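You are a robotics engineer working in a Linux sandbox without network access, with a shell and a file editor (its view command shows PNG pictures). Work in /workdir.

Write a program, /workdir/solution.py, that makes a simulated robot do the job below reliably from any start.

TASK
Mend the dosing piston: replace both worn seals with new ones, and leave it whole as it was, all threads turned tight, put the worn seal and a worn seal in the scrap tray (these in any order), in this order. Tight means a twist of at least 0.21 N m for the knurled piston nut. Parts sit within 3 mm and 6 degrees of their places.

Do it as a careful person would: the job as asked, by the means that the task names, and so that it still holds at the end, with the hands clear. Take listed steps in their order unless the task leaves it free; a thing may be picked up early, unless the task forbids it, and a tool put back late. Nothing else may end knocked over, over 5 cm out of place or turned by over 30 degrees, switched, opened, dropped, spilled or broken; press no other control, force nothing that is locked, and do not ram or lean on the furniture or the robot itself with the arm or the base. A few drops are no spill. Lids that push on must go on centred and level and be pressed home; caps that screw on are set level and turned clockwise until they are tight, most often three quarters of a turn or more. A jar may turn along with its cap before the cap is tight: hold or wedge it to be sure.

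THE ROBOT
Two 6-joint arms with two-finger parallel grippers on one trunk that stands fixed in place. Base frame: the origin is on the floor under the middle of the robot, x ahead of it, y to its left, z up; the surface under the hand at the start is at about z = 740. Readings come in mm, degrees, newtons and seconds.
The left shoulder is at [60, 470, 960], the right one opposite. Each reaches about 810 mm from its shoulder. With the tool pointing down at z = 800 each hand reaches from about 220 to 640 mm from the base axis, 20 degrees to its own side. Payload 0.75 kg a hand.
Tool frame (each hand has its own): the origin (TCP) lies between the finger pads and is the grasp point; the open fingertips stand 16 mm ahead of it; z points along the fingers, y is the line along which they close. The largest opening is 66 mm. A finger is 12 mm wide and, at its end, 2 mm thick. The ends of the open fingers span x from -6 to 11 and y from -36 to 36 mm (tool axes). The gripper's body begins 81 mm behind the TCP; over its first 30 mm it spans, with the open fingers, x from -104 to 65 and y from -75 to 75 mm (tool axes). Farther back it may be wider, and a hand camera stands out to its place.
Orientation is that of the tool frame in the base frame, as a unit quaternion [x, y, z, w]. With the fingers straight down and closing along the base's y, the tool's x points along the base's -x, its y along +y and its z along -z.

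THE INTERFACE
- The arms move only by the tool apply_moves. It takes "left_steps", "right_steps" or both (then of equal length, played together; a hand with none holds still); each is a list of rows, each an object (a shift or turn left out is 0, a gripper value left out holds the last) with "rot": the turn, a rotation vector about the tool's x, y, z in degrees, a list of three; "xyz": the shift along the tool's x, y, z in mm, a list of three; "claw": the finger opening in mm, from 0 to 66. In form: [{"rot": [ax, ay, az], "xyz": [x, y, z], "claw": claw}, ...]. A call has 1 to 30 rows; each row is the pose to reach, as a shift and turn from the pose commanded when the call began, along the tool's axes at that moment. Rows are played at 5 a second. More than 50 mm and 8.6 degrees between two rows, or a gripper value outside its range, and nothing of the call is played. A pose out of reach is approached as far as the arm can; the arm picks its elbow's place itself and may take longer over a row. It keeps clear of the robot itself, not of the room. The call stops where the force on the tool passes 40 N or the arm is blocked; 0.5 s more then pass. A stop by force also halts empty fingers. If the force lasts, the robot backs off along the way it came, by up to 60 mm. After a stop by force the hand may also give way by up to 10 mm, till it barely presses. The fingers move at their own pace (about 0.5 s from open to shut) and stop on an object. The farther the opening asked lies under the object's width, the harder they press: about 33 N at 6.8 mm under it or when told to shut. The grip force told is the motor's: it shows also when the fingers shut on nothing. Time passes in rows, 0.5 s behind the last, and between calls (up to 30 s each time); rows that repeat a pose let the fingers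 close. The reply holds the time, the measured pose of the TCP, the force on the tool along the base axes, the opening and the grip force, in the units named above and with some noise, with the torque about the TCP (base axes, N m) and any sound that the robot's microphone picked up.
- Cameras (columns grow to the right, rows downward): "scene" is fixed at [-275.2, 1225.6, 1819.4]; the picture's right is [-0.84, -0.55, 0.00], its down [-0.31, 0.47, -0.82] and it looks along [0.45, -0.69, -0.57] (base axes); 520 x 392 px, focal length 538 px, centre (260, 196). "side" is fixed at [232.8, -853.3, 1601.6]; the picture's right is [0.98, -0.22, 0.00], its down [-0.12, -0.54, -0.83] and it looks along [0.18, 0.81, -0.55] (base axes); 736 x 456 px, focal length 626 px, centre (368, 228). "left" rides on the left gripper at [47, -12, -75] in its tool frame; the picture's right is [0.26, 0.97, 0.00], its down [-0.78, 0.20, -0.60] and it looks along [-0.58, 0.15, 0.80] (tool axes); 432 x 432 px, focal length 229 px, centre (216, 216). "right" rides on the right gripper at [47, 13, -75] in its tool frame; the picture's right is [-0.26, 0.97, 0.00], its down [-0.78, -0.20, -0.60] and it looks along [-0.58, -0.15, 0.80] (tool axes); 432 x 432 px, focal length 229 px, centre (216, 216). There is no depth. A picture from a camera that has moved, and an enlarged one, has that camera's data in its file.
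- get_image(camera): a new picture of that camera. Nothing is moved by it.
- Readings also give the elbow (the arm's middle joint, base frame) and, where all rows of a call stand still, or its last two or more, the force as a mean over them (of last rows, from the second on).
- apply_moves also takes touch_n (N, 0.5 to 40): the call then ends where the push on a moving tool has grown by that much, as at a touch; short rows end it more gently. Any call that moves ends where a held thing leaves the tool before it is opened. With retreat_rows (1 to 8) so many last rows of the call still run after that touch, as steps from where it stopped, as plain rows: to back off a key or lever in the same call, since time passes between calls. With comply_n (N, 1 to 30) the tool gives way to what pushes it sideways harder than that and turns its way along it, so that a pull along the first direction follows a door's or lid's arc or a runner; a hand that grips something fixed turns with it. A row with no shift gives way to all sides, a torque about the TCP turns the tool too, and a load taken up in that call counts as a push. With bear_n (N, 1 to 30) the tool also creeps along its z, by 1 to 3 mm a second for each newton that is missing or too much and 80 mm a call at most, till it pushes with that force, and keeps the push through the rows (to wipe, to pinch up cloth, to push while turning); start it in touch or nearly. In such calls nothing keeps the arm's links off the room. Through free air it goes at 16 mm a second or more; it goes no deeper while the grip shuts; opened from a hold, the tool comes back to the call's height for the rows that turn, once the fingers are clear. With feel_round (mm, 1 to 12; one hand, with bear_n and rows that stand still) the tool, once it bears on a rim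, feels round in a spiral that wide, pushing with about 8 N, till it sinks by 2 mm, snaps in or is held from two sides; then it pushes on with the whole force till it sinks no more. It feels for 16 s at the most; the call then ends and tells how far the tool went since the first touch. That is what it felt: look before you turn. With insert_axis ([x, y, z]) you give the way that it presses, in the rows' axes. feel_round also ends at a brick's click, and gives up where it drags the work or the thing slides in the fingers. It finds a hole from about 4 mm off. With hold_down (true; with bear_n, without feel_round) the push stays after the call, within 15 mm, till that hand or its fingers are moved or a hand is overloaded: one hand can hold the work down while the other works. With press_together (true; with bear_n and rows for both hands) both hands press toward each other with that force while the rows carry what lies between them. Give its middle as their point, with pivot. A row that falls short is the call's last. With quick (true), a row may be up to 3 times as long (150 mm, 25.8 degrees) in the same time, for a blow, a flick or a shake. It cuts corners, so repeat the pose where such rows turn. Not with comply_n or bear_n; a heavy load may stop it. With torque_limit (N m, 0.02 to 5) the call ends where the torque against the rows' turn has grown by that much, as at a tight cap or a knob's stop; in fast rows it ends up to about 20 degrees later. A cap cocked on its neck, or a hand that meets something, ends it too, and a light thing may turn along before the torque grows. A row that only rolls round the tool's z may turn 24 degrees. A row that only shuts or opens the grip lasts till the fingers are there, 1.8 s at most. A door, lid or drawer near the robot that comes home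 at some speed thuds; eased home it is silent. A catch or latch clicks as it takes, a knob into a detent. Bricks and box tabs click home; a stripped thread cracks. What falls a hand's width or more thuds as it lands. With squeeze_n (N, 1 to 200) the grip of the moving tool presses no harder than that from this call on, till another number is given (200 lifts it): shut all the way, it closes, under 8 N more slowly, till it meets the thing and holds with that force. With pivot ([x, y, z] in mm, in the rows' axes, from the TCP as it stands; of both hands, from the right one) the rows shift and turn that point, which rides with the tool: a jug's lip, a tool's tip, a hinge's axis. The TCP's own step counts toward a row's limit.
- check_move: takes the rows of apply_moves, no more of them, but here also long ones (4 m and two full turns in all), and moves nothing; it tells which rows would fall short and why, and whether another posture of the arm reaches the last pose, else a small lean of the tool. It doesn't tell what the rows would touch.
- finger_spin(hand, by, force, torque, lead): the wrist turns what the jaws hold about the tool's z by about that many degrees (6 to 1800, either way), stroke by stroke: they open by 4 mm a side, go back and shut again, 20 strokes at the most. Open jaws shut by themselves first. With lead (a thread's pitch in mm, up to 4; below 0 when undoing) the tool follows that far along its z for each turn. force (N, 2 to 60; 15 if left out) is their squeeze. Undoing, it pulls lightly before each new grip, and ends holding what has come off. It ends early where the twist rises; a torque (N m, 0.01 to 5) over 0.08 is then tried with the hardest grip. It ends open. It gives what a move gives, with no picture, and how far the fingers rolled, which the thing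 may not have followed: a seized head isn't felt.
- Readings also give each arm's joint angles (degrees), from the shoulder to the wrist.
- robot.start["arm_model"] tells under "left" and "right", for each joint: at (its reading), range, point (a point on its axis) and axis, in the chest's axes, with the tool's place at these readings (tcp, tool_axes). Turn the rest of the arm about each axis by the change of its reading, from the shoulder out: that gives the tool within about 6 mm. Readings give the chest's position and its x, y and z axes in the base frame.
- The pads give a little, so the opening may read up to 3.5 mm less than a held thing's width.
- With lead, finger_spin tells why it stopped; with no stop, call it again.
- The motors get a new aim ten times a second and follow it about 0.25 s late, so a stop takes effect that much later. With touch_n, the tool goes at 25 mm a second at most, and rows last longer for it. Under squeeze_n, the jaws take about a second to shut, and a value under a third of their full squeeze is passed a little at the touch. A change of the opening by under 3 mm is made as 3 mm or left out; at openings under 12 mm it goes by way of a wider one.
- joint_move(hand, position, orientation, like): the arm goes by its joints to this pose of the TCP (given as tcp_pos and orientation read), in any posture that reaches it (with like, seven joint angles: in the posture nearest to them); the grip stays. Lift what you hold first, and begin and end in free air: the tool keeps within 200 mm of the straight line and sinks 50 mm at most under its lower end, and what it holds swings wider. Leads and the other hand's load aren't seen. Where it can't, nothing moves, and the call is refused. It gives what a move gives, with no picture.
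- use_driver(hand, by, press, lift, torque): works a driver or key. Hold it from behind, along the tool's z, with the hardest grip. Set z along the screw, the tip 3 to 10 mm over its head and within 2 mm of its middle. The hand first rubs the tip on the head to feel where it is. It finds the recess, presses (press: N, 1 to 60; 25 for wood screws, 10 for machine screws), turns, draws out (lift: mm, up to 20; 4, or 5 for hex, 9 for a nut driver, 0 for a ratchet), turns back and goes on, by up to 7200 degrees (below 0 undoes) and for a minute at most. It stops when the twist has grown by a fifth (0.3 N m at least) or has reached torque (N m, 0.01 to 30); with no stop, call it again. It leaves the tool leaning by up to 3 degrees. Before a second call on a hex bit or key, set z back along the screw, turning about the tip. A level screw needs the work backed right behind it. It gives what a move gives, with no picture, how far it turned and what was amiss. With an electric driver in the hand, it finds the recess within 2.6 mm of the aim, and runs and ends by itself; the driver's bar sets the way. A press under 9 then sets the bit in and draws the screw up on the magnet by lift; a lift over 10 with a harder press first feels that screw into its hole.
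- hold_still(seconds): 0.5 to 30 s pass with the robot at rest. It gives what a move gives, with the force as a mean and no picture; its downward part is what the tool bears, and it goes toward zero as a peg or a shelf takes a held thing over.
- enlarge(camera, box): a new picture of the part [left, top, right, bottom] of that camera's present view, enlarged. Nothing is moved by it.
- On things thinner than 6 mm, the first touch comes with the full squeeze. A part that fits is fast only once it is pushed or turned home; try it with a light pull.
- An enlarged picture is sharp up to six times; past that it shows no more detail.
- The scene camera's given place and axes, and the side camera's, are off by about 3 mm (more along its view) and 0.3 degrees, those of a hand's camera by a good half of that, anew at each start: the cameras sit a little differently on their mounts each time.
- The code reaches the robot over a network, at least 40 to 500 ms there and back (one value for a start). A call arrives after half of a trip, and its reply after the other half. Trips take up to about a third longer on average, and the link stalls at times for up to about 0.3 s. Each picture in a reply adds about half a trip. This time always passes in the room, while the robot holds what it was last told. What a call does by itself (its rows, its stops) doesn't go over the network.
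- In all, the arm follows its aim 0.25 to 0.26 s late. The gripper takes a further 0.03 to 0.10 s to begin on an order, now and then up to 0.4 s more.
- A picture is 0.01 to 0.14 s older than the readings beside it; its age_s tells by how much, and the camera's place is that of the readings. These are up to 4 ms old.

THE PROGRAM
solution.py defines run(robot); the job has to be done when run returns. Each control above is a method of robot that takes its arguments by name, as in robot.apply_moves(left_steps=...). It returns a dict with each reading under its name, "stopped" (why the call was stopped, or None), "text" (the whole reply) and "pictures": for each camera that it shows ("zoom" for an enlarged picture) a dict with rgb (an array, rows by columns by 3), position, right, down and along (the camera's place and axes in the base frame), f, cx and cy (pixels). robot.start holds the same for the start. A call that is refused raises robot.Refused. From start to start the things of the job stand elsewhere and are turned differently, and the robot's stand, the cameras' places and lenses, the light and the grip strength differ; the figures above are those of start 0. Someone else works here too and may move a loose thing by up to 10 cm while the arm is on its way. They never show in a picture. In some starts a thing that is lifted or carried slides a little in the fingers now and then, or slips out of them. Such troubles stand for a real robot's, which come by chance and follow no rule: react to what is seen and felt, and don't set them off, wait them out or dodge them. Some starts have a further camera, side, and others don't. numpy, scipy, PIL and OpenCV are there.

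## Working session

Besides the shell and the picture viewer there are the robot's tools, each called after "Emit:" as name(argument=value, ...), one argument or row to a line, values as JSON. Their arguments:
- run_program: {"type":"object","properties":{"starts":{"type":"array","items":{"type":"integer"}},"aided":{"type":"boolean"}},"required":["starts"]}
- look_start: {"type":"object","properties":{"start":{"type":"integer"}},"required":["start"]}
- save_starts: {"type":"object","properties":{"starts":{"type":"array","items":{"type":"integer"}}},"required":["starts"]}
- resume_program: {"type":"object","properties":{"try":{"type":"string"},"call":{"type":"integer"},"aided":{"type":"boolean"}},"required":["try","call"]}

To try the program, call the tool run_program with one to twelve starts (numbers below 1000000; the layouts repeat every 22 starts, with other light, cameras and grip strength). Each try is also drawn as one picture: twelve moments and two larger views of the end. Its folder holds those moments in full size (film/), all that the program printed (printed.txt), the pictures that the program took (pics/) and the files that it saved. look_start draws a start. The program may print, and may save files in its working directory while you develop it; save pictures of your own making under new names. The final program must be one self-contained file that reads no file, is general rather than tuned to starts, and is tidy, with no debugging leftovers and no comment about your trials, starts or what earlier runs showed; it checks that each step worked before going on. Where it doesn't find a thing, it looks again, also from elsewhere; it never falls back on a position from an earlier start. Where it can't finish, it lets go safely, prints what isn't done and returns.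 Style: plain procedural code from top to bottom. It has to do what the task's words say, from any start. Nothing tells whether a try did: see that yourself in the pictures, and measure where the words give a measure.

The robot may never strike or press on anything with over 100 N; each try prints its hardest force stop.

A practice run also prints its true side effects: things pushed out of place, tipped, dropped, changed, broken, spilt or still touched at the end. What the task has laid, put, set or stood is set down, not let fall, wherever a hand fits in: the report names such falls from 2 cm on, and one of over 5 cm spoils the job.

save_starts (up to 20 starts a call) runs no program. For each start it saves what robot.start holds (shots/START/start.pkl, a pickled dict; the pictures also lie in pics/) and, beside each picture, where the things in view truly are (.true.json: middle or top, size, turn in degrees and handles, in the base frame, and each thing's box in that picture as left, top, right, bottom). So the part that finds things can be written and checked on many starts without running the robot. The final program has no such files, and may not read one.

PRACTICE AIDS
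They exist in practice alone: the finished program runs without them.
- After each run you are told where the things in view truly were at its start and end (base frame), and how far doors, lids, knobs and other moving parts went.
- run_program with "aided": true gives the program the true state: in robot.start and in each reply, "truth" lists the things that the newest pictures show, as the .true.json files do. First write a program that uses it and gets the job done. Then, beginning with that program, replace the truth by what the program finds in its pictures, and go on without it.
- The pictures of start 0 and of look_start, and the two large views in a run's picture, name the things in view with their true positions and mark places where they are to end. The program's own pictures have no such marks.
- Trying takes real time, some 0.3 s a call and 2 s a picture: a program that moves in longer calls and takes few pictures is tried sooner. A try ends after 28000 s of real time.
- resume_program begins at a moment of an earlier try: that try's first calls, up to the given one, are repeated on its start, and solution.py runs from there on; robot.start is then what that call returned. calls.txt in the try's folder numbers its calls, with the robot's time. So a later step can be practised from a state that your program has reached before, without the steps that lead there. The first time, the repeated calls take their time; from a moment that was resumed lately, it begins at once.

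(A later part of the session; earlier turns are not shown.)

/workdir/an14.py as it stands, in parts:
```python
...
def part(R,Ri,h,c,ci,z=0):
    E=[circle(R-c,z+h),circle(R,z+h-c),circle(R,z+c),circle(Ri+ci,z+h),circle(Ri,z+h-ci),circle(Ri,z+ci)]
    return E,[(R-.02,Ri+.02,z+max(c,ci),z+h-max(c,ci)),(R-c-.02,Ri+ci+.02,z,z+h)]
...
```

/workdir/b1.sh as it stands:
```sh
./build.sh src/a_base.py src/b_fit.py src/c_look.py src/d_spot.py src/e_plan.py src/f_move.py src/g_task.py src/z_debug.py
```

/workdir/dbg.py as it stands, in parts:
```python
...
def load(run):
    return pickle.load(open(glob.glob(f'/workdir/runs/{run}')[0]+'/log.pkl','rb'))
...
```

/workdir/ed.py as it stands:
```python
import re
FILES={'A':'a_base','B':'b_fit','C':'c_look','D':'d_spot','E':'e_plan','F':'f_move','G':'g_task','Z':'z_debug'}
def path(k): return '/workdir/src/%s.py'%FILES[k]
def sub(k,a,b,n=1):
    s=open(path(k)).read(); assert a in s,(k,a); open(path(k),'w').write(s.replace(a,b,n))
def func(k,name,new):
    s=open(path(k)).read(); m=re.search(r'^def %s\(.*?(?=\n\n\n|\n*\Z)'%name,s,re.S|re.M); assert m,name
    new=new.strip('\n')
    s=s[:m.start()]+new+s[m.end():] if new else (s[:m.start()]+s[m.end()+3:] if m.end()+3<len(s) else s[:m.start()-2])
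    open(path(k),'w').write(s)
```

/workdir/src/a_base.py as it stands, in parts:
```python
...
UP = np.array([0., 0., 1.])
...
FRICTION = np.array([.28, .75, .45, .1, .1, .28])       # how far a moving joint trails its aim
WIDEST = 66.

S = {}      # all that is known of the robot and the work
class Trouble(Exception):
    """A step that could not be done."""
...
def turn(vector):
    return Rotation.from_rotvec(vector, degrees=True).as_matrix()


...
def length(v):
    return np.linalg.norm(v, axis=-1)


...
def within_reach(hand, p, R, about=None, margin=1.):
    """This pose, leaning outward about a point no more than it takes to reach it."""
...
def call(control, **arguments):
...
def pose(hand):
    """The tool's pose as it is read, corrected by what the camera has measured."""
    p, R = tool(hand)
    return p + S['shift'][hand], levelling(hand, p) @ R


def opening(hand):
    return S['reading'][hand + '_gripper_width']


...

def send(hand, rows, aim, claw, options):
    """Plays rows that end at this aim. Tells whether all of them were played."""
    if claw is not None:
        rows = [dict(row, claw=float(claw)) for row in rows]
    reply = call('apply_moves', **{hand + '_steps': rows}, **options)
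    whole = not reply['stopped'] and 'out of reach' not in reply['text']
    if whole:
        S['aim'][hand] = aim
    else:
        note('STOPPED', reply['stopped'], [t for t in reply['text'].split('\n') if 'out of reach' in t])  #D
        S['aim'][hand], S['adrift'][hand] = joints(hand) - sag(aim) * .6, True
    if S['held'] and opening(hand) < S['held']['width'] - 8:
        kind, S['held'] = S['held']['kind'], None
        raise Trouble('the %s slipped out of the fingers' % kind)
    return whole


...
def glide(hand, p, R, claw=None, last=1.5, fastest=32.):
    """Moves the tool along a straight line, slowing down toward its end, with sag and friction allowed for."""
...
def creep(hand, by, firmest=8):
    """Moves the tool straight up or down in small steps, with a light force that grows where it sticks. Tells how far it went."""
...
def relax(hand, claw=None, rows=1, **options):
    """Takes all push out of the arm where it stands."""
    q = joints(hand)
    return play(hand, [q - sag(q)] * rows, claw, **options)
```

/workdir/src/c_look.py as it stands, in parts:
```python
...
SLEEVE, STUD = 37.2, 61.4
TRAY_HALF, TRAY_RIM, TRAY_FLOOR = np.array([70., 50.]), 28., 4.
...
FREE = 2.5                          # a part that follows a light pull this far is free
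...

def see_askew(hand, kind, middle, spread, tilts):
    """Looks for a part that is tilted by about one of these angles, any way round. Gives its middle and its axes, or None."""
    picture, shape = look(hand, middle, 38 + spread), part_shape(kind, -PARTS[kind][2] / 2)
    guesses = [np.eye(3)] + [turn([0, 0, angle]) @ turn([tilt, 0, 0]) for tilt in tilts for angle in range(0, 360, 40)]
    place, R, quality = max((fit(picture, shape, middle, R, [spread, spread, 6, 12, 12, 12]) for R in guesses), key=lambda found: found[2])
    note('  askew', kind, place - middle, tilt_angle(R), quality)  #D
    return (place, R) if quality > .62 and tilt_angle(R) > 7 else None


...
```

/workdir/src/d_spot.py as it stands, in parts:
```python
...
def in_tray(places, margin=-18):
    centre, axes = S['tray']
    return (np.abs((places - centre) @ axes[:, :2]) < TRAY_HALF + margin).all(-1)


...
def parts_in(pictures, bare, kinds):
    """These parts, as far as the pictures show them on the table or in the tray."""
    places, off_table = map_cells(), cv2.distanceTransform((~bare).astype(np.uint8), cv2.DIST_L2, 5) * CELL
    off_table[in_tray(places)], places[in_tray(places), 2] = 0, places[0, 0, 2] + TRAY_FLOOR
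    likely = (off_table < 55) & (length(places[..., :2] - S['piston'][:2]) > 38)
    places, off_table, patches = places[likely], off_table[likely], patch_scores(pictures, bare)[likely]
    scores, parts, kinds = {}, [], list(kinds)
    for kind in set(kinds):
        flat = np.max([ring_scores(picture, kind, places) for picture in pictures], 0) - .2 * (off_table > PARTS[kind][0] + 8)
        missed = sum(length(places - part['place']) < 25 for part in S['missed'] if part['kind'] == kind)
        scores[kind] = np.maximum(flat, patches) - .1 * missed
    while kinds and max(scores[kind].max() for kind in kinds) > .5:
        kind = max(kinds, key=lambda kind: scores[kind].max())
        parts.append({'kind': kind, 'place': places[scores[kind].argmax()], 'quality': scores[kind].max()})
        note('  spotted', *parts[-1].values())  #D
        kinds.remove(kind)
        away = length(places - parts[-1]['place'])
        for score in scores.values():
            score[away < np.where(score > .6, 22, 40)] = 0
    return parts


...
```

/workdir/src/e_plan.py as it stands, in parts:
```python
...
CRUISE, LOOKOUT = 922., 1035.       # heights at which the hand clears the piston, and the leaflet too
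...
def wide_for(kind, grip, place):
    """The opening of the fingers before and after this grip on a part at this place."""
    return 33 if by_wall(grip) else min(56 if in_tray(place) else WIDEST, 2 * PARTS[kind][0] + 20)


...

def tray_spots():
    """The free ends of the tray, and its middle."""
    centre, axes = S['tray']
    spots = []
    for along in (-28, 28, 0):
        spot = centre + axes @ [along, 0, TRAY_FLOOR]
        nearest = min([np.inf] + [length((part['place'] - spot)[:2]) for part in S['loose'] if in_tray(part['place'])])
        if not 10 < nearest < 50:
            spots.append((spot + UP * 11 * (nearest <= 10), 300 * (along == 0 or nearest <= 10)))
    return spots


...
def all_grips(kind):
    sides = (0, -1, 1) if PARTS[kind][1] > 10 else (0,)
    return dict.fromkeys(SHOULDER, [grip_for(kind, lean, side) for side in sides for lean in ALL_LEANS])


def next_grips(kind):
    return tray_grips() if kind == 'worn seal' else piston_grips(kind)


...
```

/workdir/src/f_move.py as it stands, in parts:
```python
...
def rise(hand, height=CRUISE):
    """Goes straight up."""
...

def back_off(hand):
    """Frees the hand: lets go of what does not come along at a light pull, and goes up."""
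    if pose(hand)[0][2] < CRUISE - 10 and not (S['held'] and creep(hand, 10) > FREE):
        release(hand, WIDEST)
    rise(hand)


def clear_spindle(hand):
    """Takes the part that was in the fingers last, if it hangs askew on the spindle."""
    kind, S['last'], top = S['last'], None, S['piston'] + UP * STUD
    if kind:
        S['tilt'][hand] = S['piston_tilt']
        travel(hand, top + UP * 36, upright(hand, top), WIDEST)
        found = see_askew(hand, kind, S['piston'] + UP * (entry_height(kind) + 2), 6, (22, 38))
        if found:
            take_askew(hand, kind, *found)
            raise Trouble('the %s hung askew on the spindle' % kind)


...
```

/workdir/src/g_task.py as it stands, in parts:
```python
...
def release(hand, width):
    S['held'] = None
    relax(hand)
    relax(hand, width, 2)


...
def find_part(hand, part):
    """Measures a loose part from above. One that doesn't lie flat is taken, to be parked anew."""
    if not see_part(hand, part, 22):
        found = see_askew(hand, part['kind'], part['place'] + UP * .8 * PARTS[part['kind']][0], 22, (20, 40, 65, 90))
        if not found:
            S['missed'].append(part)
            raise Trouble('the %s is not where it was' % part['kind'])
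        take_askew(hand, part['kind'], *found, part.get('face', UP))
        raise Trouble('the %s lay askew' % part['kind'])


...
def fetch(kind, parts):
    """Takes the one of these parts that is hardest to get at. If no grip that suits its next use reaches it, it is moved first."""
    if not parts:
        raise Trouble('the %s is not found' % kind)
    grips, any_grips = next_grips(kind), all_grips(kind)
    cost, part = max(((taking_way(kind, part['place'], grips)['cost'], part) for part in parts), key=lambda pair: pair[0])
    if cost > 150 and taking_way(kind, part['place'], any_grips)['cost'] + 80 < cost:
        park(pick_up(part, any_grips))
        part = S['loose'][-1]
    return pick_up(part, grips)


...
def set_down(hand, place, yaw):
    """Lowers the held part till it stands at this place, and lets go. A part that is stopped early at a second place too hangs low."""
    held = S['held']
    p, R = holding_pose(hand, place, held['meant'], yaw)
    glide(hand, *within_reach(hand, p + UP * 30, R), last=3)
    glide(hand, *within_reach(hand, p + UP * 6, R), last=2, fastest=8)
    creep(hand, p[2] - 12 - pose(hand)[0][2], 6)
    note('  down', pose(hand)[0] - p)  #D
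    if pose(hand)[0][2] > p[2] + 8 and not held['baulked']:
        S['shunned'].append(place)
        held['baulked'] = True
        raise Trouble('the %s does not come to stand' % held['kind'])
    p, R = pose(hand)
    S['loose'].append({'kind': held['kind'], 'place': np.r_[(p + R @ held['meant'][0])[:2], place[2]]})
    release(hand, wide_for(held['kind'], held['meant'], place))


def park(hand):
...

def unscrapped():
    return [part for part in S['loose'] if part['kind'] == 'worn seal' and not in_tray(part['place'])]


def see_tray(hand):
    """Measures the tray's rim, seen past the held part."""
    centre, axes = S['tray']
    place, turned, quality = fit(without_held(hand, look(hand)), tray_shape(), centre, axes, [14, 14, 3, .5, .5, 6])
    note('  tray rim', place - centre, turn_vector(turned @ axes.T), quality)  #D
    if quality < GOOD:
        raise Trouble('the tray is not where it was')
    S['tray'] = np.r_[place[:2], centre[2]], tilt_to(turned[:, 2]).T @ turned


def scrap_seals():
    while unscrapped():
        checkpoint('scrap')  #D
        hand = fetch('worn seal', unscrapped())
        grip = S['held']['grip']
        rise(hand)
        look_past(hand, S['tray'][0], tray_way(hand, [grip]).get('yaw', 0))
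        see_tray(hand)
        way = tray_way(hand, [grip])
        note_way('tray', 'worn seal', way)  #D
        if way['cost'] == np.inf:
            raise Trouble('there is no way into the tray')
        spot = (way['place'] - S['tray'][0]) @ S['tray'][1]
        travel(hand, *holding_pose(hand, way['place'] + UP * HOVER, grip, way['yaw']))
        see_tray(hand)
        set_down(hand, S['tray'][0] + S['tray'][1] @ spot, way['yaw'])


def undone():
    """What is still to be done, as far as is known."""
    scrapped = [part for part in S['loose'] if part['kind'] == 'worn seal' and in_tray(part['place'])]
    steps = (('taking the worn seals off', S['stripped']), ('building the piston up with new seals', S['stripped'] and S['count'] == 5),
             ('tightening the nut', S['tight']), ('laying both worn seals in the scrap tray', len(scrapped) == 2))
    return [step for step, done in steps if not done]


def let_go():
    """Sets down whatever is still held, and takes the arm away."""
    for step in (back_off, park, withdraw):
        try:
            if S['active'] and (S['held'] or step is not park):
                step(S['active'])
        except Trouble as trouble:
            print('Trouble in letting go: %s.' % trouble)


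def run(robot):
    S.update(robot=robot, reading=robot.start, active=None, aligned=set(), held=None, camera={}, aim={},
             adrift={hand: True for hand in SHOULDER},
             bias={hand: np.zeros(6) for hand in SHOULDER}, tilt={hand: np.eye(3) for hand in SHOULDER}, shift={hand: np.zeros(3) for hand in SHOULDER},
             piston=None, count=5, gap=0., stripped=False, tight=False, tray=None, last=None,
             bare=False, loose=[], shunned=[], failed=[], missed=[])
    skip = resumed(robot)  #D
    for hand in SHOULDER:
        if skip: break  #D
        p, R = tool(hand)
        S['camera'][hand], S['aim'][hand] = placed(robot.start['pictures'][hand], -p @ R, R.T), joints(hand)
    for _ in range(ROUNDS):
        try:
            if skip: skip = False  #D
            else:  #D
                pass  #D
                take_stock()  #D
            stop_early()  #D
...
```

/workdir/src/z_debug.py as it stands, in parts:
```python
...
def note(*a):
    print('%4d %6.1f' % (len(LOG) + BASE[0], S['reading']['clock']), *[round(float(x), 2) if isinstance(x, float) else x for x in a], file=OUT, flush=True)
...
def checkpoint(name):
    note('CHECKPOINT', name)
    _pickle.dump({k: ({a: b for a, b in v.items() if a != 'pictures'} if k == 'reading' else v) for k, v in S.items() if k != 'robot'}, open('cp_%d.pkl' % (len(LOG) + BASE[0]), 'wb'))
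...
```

```bash
cd /workdir && cat > e43.py <<'E'
from ed import *
sub('C','def see_askew(hand, kind, middle, spread, tilts):','def see_askew(hand, kind, middle, spread, tilts, least):')
sub('C','quality > .62 and tilt_angle','quality > least and tilt_angle')
sub('F',"6, (22, 38))","6, (22, 38), .68)")
sub('G',"22, (20, 40, 65, 90))","22, (20, 40, 65, 90), .55)")
sub('G','''    release(hand, wide_for(held['kind'], held['meant'], place))
''','''    release(hand, wide_for(held['kind'], held['meant'], place))
    S['last'] = None
''')
sub('G','''    grips, any_grips = next_grips(kind), all_grips(kind)
''','''    grips, any_grips, S['last'] = next_grips(kind), all_grips(kind), None
''')
func('E','tray_spots','''
def tray_spots():
    """The ends of the tray and its middle, each with a cost that is high where a seal would come to lie on another."""
    centre, axes = S['tray']
    spots = []
    for along in (-28, 28, 0):
        spot = centre + axes @ [along, 0, TRAY_FLOOR]
        nearest = min([np.inf] + [length((part['place'] - spot)[:2]) for part in S['loose'] if in_tray(part['place'])])
        spots.append((spot + UP * 11, 300 + 5 * nearest) if nearest < 49 else (spot, 300 * (along == 0)))
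    return spots
''')
func('G','unscrapped','''
def unscrapped():
    """The worn seals but for those that have been laid in the tray."""
    seals = [part for part in S['loose'] if part['kind'] == 'worn seal']
    for place in S['laid']:
        laid = min((part for part in seals if in_tray(part['place'])), key=lambda part: length(part['place'] - place), default=None)
        seals = [part for part in seals if part is not laid]
    return seals
''')
sub('G','''def scrap_seals():
    while unscrapped():
        checkpoint('scrap')  #D
        hand = fetch('worn seal', unscrapped())
''','''def scrap_seals():
    """Lays the worn seals in the tray. For one that has fallen into it, one try is made to take it again and lay it properly."""
    while unscrapped():
        checkpoint('scrap')  #D
        fallen = [part for part in unscrapped() if in_tray(part['place'])][:1]
        S['laid'] += [part['place'] for part in fallen]
        hand = fetch('worn seal', fallen or unscrapped())
''')
sub('G','''        see_tray(hand)
        set_down(hand, S['tray'][0] + S['tray'][1] @ spot, way['yaw'])
''','''        see_tray(hand)
        hook('tray', hand)  #D
        set_down(hand, S['tray'][0] + S['tray'][1] @ spot, way['yaw'])
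        S['laid'].append(S['loose'][-1]['place'])
''')
sub('G',"len(scrapped) == 2))","len(scrapped) == 2 and not unscrapped()))")
sub('G',"failed=[], missed=[])","failed=[], missed=[], laid=[])")
open(path('Z'),'a').write('''HOOKS = open('/workdir/hook.txt').read().split('\\n') if _os.path.exists('/workdir/hook.txt') else []
SEEN_HOOKS = {}
def hook(name, hand):
    SEEN_HOOKS[name] = SEEN_HOOKS.get(name, 0) + 1
    for h in HOOKS:
        f = h.split()
        if f[:2] == [name, str(SEEN_HOOKS[name])]:
            p, R = pose(hand)
            glide(hand, *within_reach(hand, p + np.array(f[2:5], float), turn([float(f[5]), 0, 0]) @ R))
            note('DROP')
            relax(hand, WIDEST, 2)
''')
E
python3 e43.py && bash b1.sh && grep "CHECKPOINT scrap" runs/036_start306/log.txt runs/036_start302/log.txt; echo "tray 1 -12 8 40 0" > hook.txt
```

```text
runs/036_start306/log.txt: 458  656.7 CHECKPOINT scrap
runs/036_start306/log.txt: 485  695.3 CHECKPOINT scrap
runs/036_start302/log.txt: 541  717.4 CHECKPOINT scrap
runs/036_start302/log.txt: 566  755.8 CHECKPOINT scrap
```

```bash
cd /workdir && echo "036_start306 458" > resume.txt
```

```text
(no output)
```

Emit:
resume_program(
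  try="036_start306",
  call=458,
  aided=true,
)

```text
start 306: the program ran to its end; ended at 770 s after 67 calls; force stops 0; side effects: dp worn1 was dropped, not set down; worn seal was let fall 8 cm into its place; picture: runs/037_start306/film.png
truly, at the start (base frame, mm): new seal middle [275.0, 129.0, 745.0], turned -109.0 degrees; guide ring middle [442.0, 113.0, 834.0], turned -90.0 degrees; new seal middle [458.0, -6.0, 745.0], turned -84.0 degrees; follower plate middle [442.0, 113.0, 858.0], turned -90.0 degrees; knurled piston nut middle [442.0, 113.0, 872.0], turned -90.0 degrees; worn seal middle [442.0, 113.0, 820.0], turned -90.0 degrees; worn seal middle [442.0, 113.0, 847.0], turned -90.0 degrees; scrap top [450.0, 254.0, 744.0], turned -87.0 degrees; white spares box left front ear middle [330.0, -165.0, 741.0], turned to -0.0 degrees (shut 90.0, open 0.0); white spares box left side middle [422.0, -165.0, 741.0], turned to -0.0 degrees (shut 90.0, open 0.0); white spares box left back ear middle [514.0, -166.0, 741.0], turned to 0.0 degrees (shut 90.0, open 0.0); white spares box front wall middle [330.0, -272.0, 741.0], turned to -0.0 degrees (shut 90.0, open 0.0); white spares box wall top middle [301.0, -272.0, 741.0], turned to -0.0 degrees (shut 90.0, open 0.0); scrap tray middle [450.0, 254.0, 754.0], turned -87.0 degrees; piston leaflet middle [661.0, 108.0, 873.0], turned -95.0 degrees; white spares box middle [422.0, -272.0, 741.0], turned -90.0 degrees
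truly, at the end (base frame, mm): new seal middle [442.0, 113.0, 847.0], turned -98.0 degrees; guide ring middle [442.0, 113.0, 834.0], turned -92.0 degrees; new seal middle [442.0, 113.0, 820.0], turned -80.0 degrees; follower plate middle [443.0, 112.0, 858.0], turned -93.0 degrees; knurled piston nut middle [442.0, 112.0, 871.0], turned -57.0 degrees; worn seal middle [424.0, 254.0, 749.0], turned -78.0 degrees; worn seal middle [474.0, 258.0, 749.0], turned -45.0 degrees; scrap top [454.0, 255.0, 744.0], turned -87.0 degrees; seal tin middle [322.0, -483.0, 750.0], turned -78.0 degrees; knurled coil nut middle [312.0, 453.0, 748.0], turned 90.0 degrees; knurled coil nut middle [312.0, 513.0, 748.0], turned 90.0 degrees; knurled coil nut middle [312.0, 393.0, 748.0], turned 90.0 degrees; coil plug middle [377.0, 453.0, 754.0], turned -90.0 degrees; coil plug middle [377.0, 513.0, 754.0], turned -90.0 degrees; coil plug middle [377.0, 393.0, 754.0], turned -90.0 degrees; white spares box right front ear middle [330.0, -380.0, 741.0], turned to -0.0 degrees (shut 90.0, open 0.0)
truly, parts that move: white spares box left front ear turns from 90 (shut) to 0 (open) degrees: -0 at the start, -0 to -0 on the way, -0 at the end; white spares box left side turns from 90 (shut) to 0 (open) degrees: -0 at the start, -0 to -0 on the way, -0 at the end; white spares box left back ear turns from 90 (shut) to 0 (open) degrees: 0 at the start, 0 to 0 on the way, 0 at the end; white spares box front wall turns from 90 (shut) to 0 (open) degrees: -0 at the start, -0 to -0 on the way, -0 at the end; white spares box wall top turns from 90 (shut) to 0 (open) degrees: -0 at the start, -0 to -0 on the way, -0 at the end; white spares box right front ear turns from 90 (shut) to 0 (open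) degrees: -0 at the start, -0 to -0 on the way, -0 at the end; white spares box right side turns from 90 (shut) to 0 (open) degrees: -0 at the start, -0 to -0 on the way, -0 at the end; white spares box inner wall turns from 90 (shut) to 0 (open) degrees: -0 at the start, -0 to -0 on the way, -0 at the end
The piston is mended and the worn seals are in the scrap tray.
```

```bash
cd /workdir && grep -v "settled\|leaflet\|  tray [0-9]\|held\|through\|  turn" runs/037_start306/log.txt | sed 's/  */ /g' | cut -c1-130 | head -70
```

```text
 458 656.7 CHECKPOINT scrap
 458 656.7 PICK worn seal left [306. 224. 741.] cost 0 lean 0 yaw 0 room 24
 462 666.2 measure [ 0.59 -0.87 0.63] [0.45 0.43] 0.87 [-0.19 -3.17 0.28]
 464 668.4 measure [-0.89 1.02 0.04] [-0.08 0.09] 0.83 [-0.07 -3.18 0.27]
 466 673.0 shut worn seal 48.2 3.1 [-0.97 1.54 -0.44]
 470 678.6 tray rim [ 0.05 -0.66 -2.08] [-0.01 -0. 3.39] 0.77
 470 678.6 TRAY worn seal left [482. 259. 745.] cost 185 lean 0 yaw 30 room 5
 473 682.1 tray rim [ 0.05 -1.2 0.36] [ 0. -0.04 -0.61] 0.96
 474 684.3 DROP
 475 684.3 HEARD ['heard: thud']
 482 693.4 crept -18.42 [ 2. -0.9 -8.9] 6 10.1
 482 693.4 down [ 1.92 -0.83 -2.48]
 484 695.4 CHECKPOINT scrap
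 484 695.4 PICK worn seal left [270. 291. 741.] cost 0 lean 0 yaw 0 room 22
 489 704.9 measure [ 1.28 -1.6 0.94] [0.37 0.01] 0.88 [-0.34 -3.43 0.28]
 491 707.2 measure [-0.16 0.84 -0.2 ] [-0.4 0.23] 0.84 [ 0.11 -3.35 0.27]
 495 713.7 shut worn seal 47.5 4.9 [-0.6 0.54 0.39]
 499 720.4 tray rim [ 0.8 2.19 -2.94] [-0.02 -0.01 0.81] 0.9
 499 720.4 TRAY worn seal left [426. 256. 745.] cost 196 lean 0 yaw 0 room 4
 502 725.9 tray rim [-1.28 -1.09 0.87] [-0.01 -0.07 -0.49] 0.95
 510 735.1 crept -18.02 [ 0.8 -0.3 -8.7] 6 13.6
 510 735.1 down [-0.39 0.41 -2.68]
 518 744.1 stack [0.42 0.41 0.37 0.54 0.54 0.68 0.56 0.51 0.5 0.44 0.4 ]
 518 744.1 measure [-0.12 -0.15 -0.36] [ 0.01 -0.08] 0.68 [-0.24 -2.5 0.28]
 524 763.8 spotted worn seal [425.64 256.44 745.05] 0.89
 524 763.8 spotted worn seal [477.64 260.44 745.05] 0.87
 525 769.6 END real 395 s, cpu 13 s
```

```bash
cd /workdir && echo "            relax(hand, 0, 9)" >> src/z_debug.py && bash b1.sh
```

```text
(no output)
```

Emit:
resume_program(
  try="036_start306",
  call=458,
  aided=true,
)

```text
start 306: the program ran to its end; ended at 841 s after 106 calls; force stops 0; side effects: dp worn1 was dropped, not set down; worn seal was let fall 8 cm into its place; picture: runs/038_start306/film.png
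truly, at the start (base frame, mm): new seal middle [275.0, 129.0, 745.0], turned -109.0 degrees; guide ring middle [442.0, 113.0, 834.0], turned -90.0 degrees; new seal middle [458.0, -6.0, 745.0], turned -84.0 degrees; follower plate middle [442.0, 113.0, 858.0], turned -90.0 degrees; knurled piston nut middle [442.0, 113.0, 872.0], turned -90.0 degrees; worn seal middle [442.0, 113.0, 820.0], turned -90.0 degrees; worn seal middle [442.0, 113.0, 847.0], turned -90.0 degrees; scrap top [450.0, 254.0, 744.0], turned -87.0 degrees; white spares box left front ear middle [330.0, -165.0, 741.0], turned to -0.0 degrees (shut 90.0, open 0.0); white spares box left side middle [422.0, -165.0, 741.0], turned to -0.0 degrees (shut 90.0, open 0.0); white spares box left back ear middle [514.0, -166.0, 741.0], turned to 0.0 degrees (shut 90.0, open 0.0); white spares box front wall middle [330.0, -272.0, 741.0], turned to -0.0 degrees (shut 90.0, open 0.0); white spares box wall top middle [301.0, -272.0, 741.0], turned to -0.0 degrees (shut 90.0, open 0.0); scrap tray middle [450.0, 254.0, 754.0], turned -87.0 degrees; piston leaflet middle [661.0, 108.0, 873.0], turned -95.0 degrees; white spares box middle [422.0, -272.0, 741.0], turned -90.0 degrees
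truly, at the end (base frame, mm): new seal middle [442.0, 113.0, 847.0], turned -98.0 degrees; guide ring middle [442.0, 113.0, 834.0], turned -92.0 degrees; new seal middle [442.0, 113.0, 820.0], turned -80.0 degrees; follower plate middle [443.0, 112.0, 858.0], turned -93.0 degrees; knurled piston nut middle [442.0, 112.0, 871.0], turned -57.0 degrees; worn seal middle [425.0, 252.0, 749.0], turned -77.0 degrees; worn seal middle [480.0, 255.0, 749.0], turned 13.0 degrees; scrap top [453.0, 253.0, 744.0], turned -87.0 degrees; seal tin middle [322.0, -483.0, 750.0], turned -78.0 degrees; knurled coil nut middle [312.0, 453.0, 748.0], turned 90.0 degrees; knurled coil nut middle [312.0, 513.0, 748.0], turned 90.0 degrees; knurled coil nut middle [312.0, 393.0, 748.0], turned 90.0 degrees; coil plug middle [377.0, 453.0, 754.0], turned -90.0 degrees; coil plug middle [377.0, 513.0, 754.0], turned -90.0 degrees; coil plug middle [377.0, 393.0, 754.0], turned -90.0 degrees; white spares box right front ear middle [330.0, -380.0, 741.0], turned to -0.0 degrees (shut 90.0, open 0.0)
truly, parts that move: white spares box left front ear turns from 90 (shut) to 0 (open) degrees: -0 at the start, -0 to -0 on the way, -0 at the end; white spares box left side turns from 90 (shut) to 0 (open) degrees: -0 at the start, -0 to -0 on the way, -0 at the end; white spares box left back ear turns from 90 (shut) to 0 (open) degrees: 0 at the start, 0 to 0 on the way, 0 at the end; white spares box front wall turns from 90 (shut) to 0 (open) degrees: -0 at the start, -0 to -0 on the way, -0 at the end; white spares box wall top turns from 90 (shut) to 0 (open) degrees: -0 at the start, -0 to -0 on the way, -0 at the end; white spares box right front ear turns from 90 (shut) to 0 (open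) degrees: -0 at the start, -0 to -0 on the way, -0 at the end
Trouble: the worn seal slipped out of the fingers. Taking stock again.
The piston is mended and the worn seals are in the scrap tray.
```

```bash
cd /workdir && grep -v "settled\|leaflet\|  tray [0-9]\|held\|through\|  turn" runs/038_start306/log.txt | sed 's/  */ /g' | cut -c1-130 | tail -n +9 | head -70
```

```text
 479 689.0 DROP
 481 692.9 TROUBLE the worn seal slipped out of the fingers
 487 700.0 askew worn seal [ 0.29 -0.02 -1.41] 21.73 0.48
 489 706.0 stack [0.43 0.41 0.38 0.53 0.53 0.67 0.56 0.5 0.5 0.44 0.37]
 489 706.0 measure [-0.11 -0.27 -0.4 ] [ 0.01 -0.08] 0.67 [-0.23 -2.5 0.28]
 495 725.6 spotted worn seal [471.65 268.32 745.01] 0.93
 495 725.6 spotted worn seal [269.65 290.32 741.01] 0.86
 495 725.6 CHECKPOINT scrap
 495 725.6 PICK worn seal left [472. 268. 745.] cost 159 lean 0 yaw -60 room 6
 498 739.2 measure [-0.12 -0.99 0.47] [0.92 0.11] 0.85 [-1.01 -3.01 0.3 ]
 500 741.3 measure [-0.26 0.67 -0.22] [ 0.05 -0.06] 0.82 [-1.08 -2.98 0.3 ]
 507 750.5 shut worn seal 46.9 4.2 [ 0.19 0.39 -0.28]
 511 756.3 tray rim [-0.97 -1.56 -1.84] [-0. -0.01 -2.19] 0.8
 511 756.3 TRAY worn seal left [481. 256. 745.] cost 185 lean 0 yaw 0 room 5
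 514 760.0 tray rim [-0.05 1.29 -1.92] [0.01 0. 0.61] 0.97
 521 768.3 crept -18.17 [ 0.8 -0.1 -8. ] 6 7.1
 521 768.3 down [-0.33 -0.25 -1.83]
 523 770.3 CHECKPOINT scrap
 523 770.3 PICK worn seal left [270. 290. 741.] cost 0 lean 0 yaw 0 room 22
 528 779.7 measure [ 1.74 -1.05 1.19] [-0.22 0.72] 0.88 [-0.44 -3.39 0.28]
 530 781.8 measure [-0.72 0.63 -0.7 ] [-0.45 0.34] 0.83 [ 0.12 -3.36 0.26]
 533 787.3 shut worn seal 47.9 4.2 [-0.72 0.37 -0.32]
 537 792.8 tray rim [ 0.94 1.16 -1.49] [-0. -0. -0.89] 0.74
 537 792.8 TRAY worn seal left [426. 256. 745.] cost 185 lean 0 yaw 0 room 5
 540 796.8 tray rim [ 0.13 -1.63 1.79] [-0.02 -0.1 0.73] 0.96
 549 807.0 crept -17.77 [ 1. -0.5 -8.4] 6 11.4
 549 807.0 down [ 0.57 -0.01 -2.63]
 557 816.0 stack [0.44 0.41 0.39 0.55 0.55 0.68 0.56 0.51 0.5 0.43 0.39]
 557 816.0 measure [-0.1 0.24 0.13] [-0.05 0.02] 0.68 [-0.18 -2.49 0.28]
 563 835.4 spotted worn seal [427.55 254.56 745.15] 0.93
 563 835.4 spotted worn seal [483.55 256.56 745.15] 0.93
 564 841.1 END real 121 s, cpu 29 s
```

```bash
cd /workdir && rm hook.txt && cat > e44.py <<'E'
from ed import *
sub('A','''    if S['held'] and opening(hand) < S['held']['width'] - 8:
        kind, S['held'] = S['held']['kind'], None
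        raise Trouble('the %s slipped out of the fingers' % kind)
''','''    held = S['held']
    if held and opening(hand) < max(held['width'] - 8, EMPTY):
        call('hold_still', seconds=1.5)
        S['held'] = dict(held, width=opening(hand)) if opening(hand) > EMPTY else None
        raise Trouble('the %s slipped %s the fingers' % (held['kind'], 'in' if S['held'] else 'out of'))
''')
sub('A','WIDEST = 66.','WIDEST, EMPTY = 66., 5.                                 # openings of the fingers')
func('F','back_off','''
def back_off(hand):
    """Frees the hand and goes up. A part that sits on the spindle and does not follow a light pull is let go there."""
    p = pose(hand)[0] - S['piston']
    on_spindle = length(p[:2]) < 25 and p[2] < STUD + 25
    if S['held'] and on_spindle and creep(hand, 10) < FREE or not S['held'] and p[2] < STUD + 35:
        release(hand, 56 if S['tray'] and in_tray(p + S['piston']) else WIDEST)
    rise(hand)
''')
sub('D','(off_table < 55)','(off_table < 100)')
E
python3 e44.py && bash b1.sh && python3 - <<'E'
import pickle,glob
for f in sorted(glob.glob('/workdir/runs/03[16]*/log.txt')):
    T=[l.split() for l in open(f)]
    if not any('slipped' in t for t in T): continue
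    L=pickle.load(open(f[:-3]+'pkl','rb'))['log']
    for t in T:
        if 'slipped' in t:
            n=int(t[0]); print(f[14:27],t[4],[(L[k][2].get('left_gripper_width'),L[k][2].get('right_gripper_width')) for k in range(n-2,n+1)])
E
grep -n "hold_still" -r runs/*/log.txt | head -2
```

```text
031_start10/l new [(47.2, 66.0), (24.9, 66.0), (12.9, 66.0)]
031_start10/l nut [(28.2, 66.0), (0.0, 66.0), (0.0, 66.0)]
031_start10/l nut [(28.2, 66.0), (0.0, 66.0), (0.0, 66.0)]
031_start12/l guide [(47.3, 66.0), (0.0, 66.0), (0.0, 66.0)]
031_start4/lo follower [(44.9, 66.0), (0.0, 66.0), (0.0, 66.0)]
031_start4/lo nut [(29.0, 66.0), (0.0, 66.0), (0.0, 66.0)]
036_start303/ follower [(45.1, 66.1), (0.0, 66.1), (0.0, 66.1)]
036_start304/ follower [(43.5, 66.1), (0.0, 66.1), (0.0, 66.1)]
```

```bash
cd /workdir && cat > e45.py <<'E'
from ed import *
sub('A','''    held = S['held']
    if held and opening(hand) < max(held['width'] - 8, EMPTY):
        call('hold_still', seconds=1.5)
        S['held'] = dict(held, width=opening(hand)) if opening(hand) > EMPTY else None
        raise Trouble('the %s slipped %s the fingers' % (held['kind'], 'in' if S['held'] else 'out of'))
''','''    check_hold(hand)
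''')
sub('A','def send(','''def check_hold(hand):
    """If the fingers have shut farther, waits till they stop, to tell a part that has shifted in them from one that is gone."""
    held = S['held']
    if held and opening(hand) < max(held['width'] - 8, EMPTY):
        while opening(hand) < held['width'] - 1:
            held['width'] = opening(hand)
            call('apply_moves', **{hand + '_steps': [{'claw': 0}] * 6})
        S['held'] = held if opening(hand) > EMPTY else None
        raise Trouble('the %s slipped %s the fingers' % (held['kind'], 'in' if S['held'] else 'out of'))


def send(''')
func('F','back_off','''
def back_off(hand):
    """Frees the hand and goes up. A held part comes along, unless it sits on the spindle and does not follow a light pull."""
    p = pose(hand)[0]
    if p[2] < CRUISE - 10:
        if not S['held'] or length((p - S['piston'])[:2]) < 25 and creep(hand, 10) < FREE:
            release(hand, max(opening(hand), 56))
    rise(hand)
''')
E
python3 e45.py && bash b1.sh && python3 final.py && bash b1.sh
```

```text
undefined set() unused {'run', '_'}
1585 lines, longest 152
```

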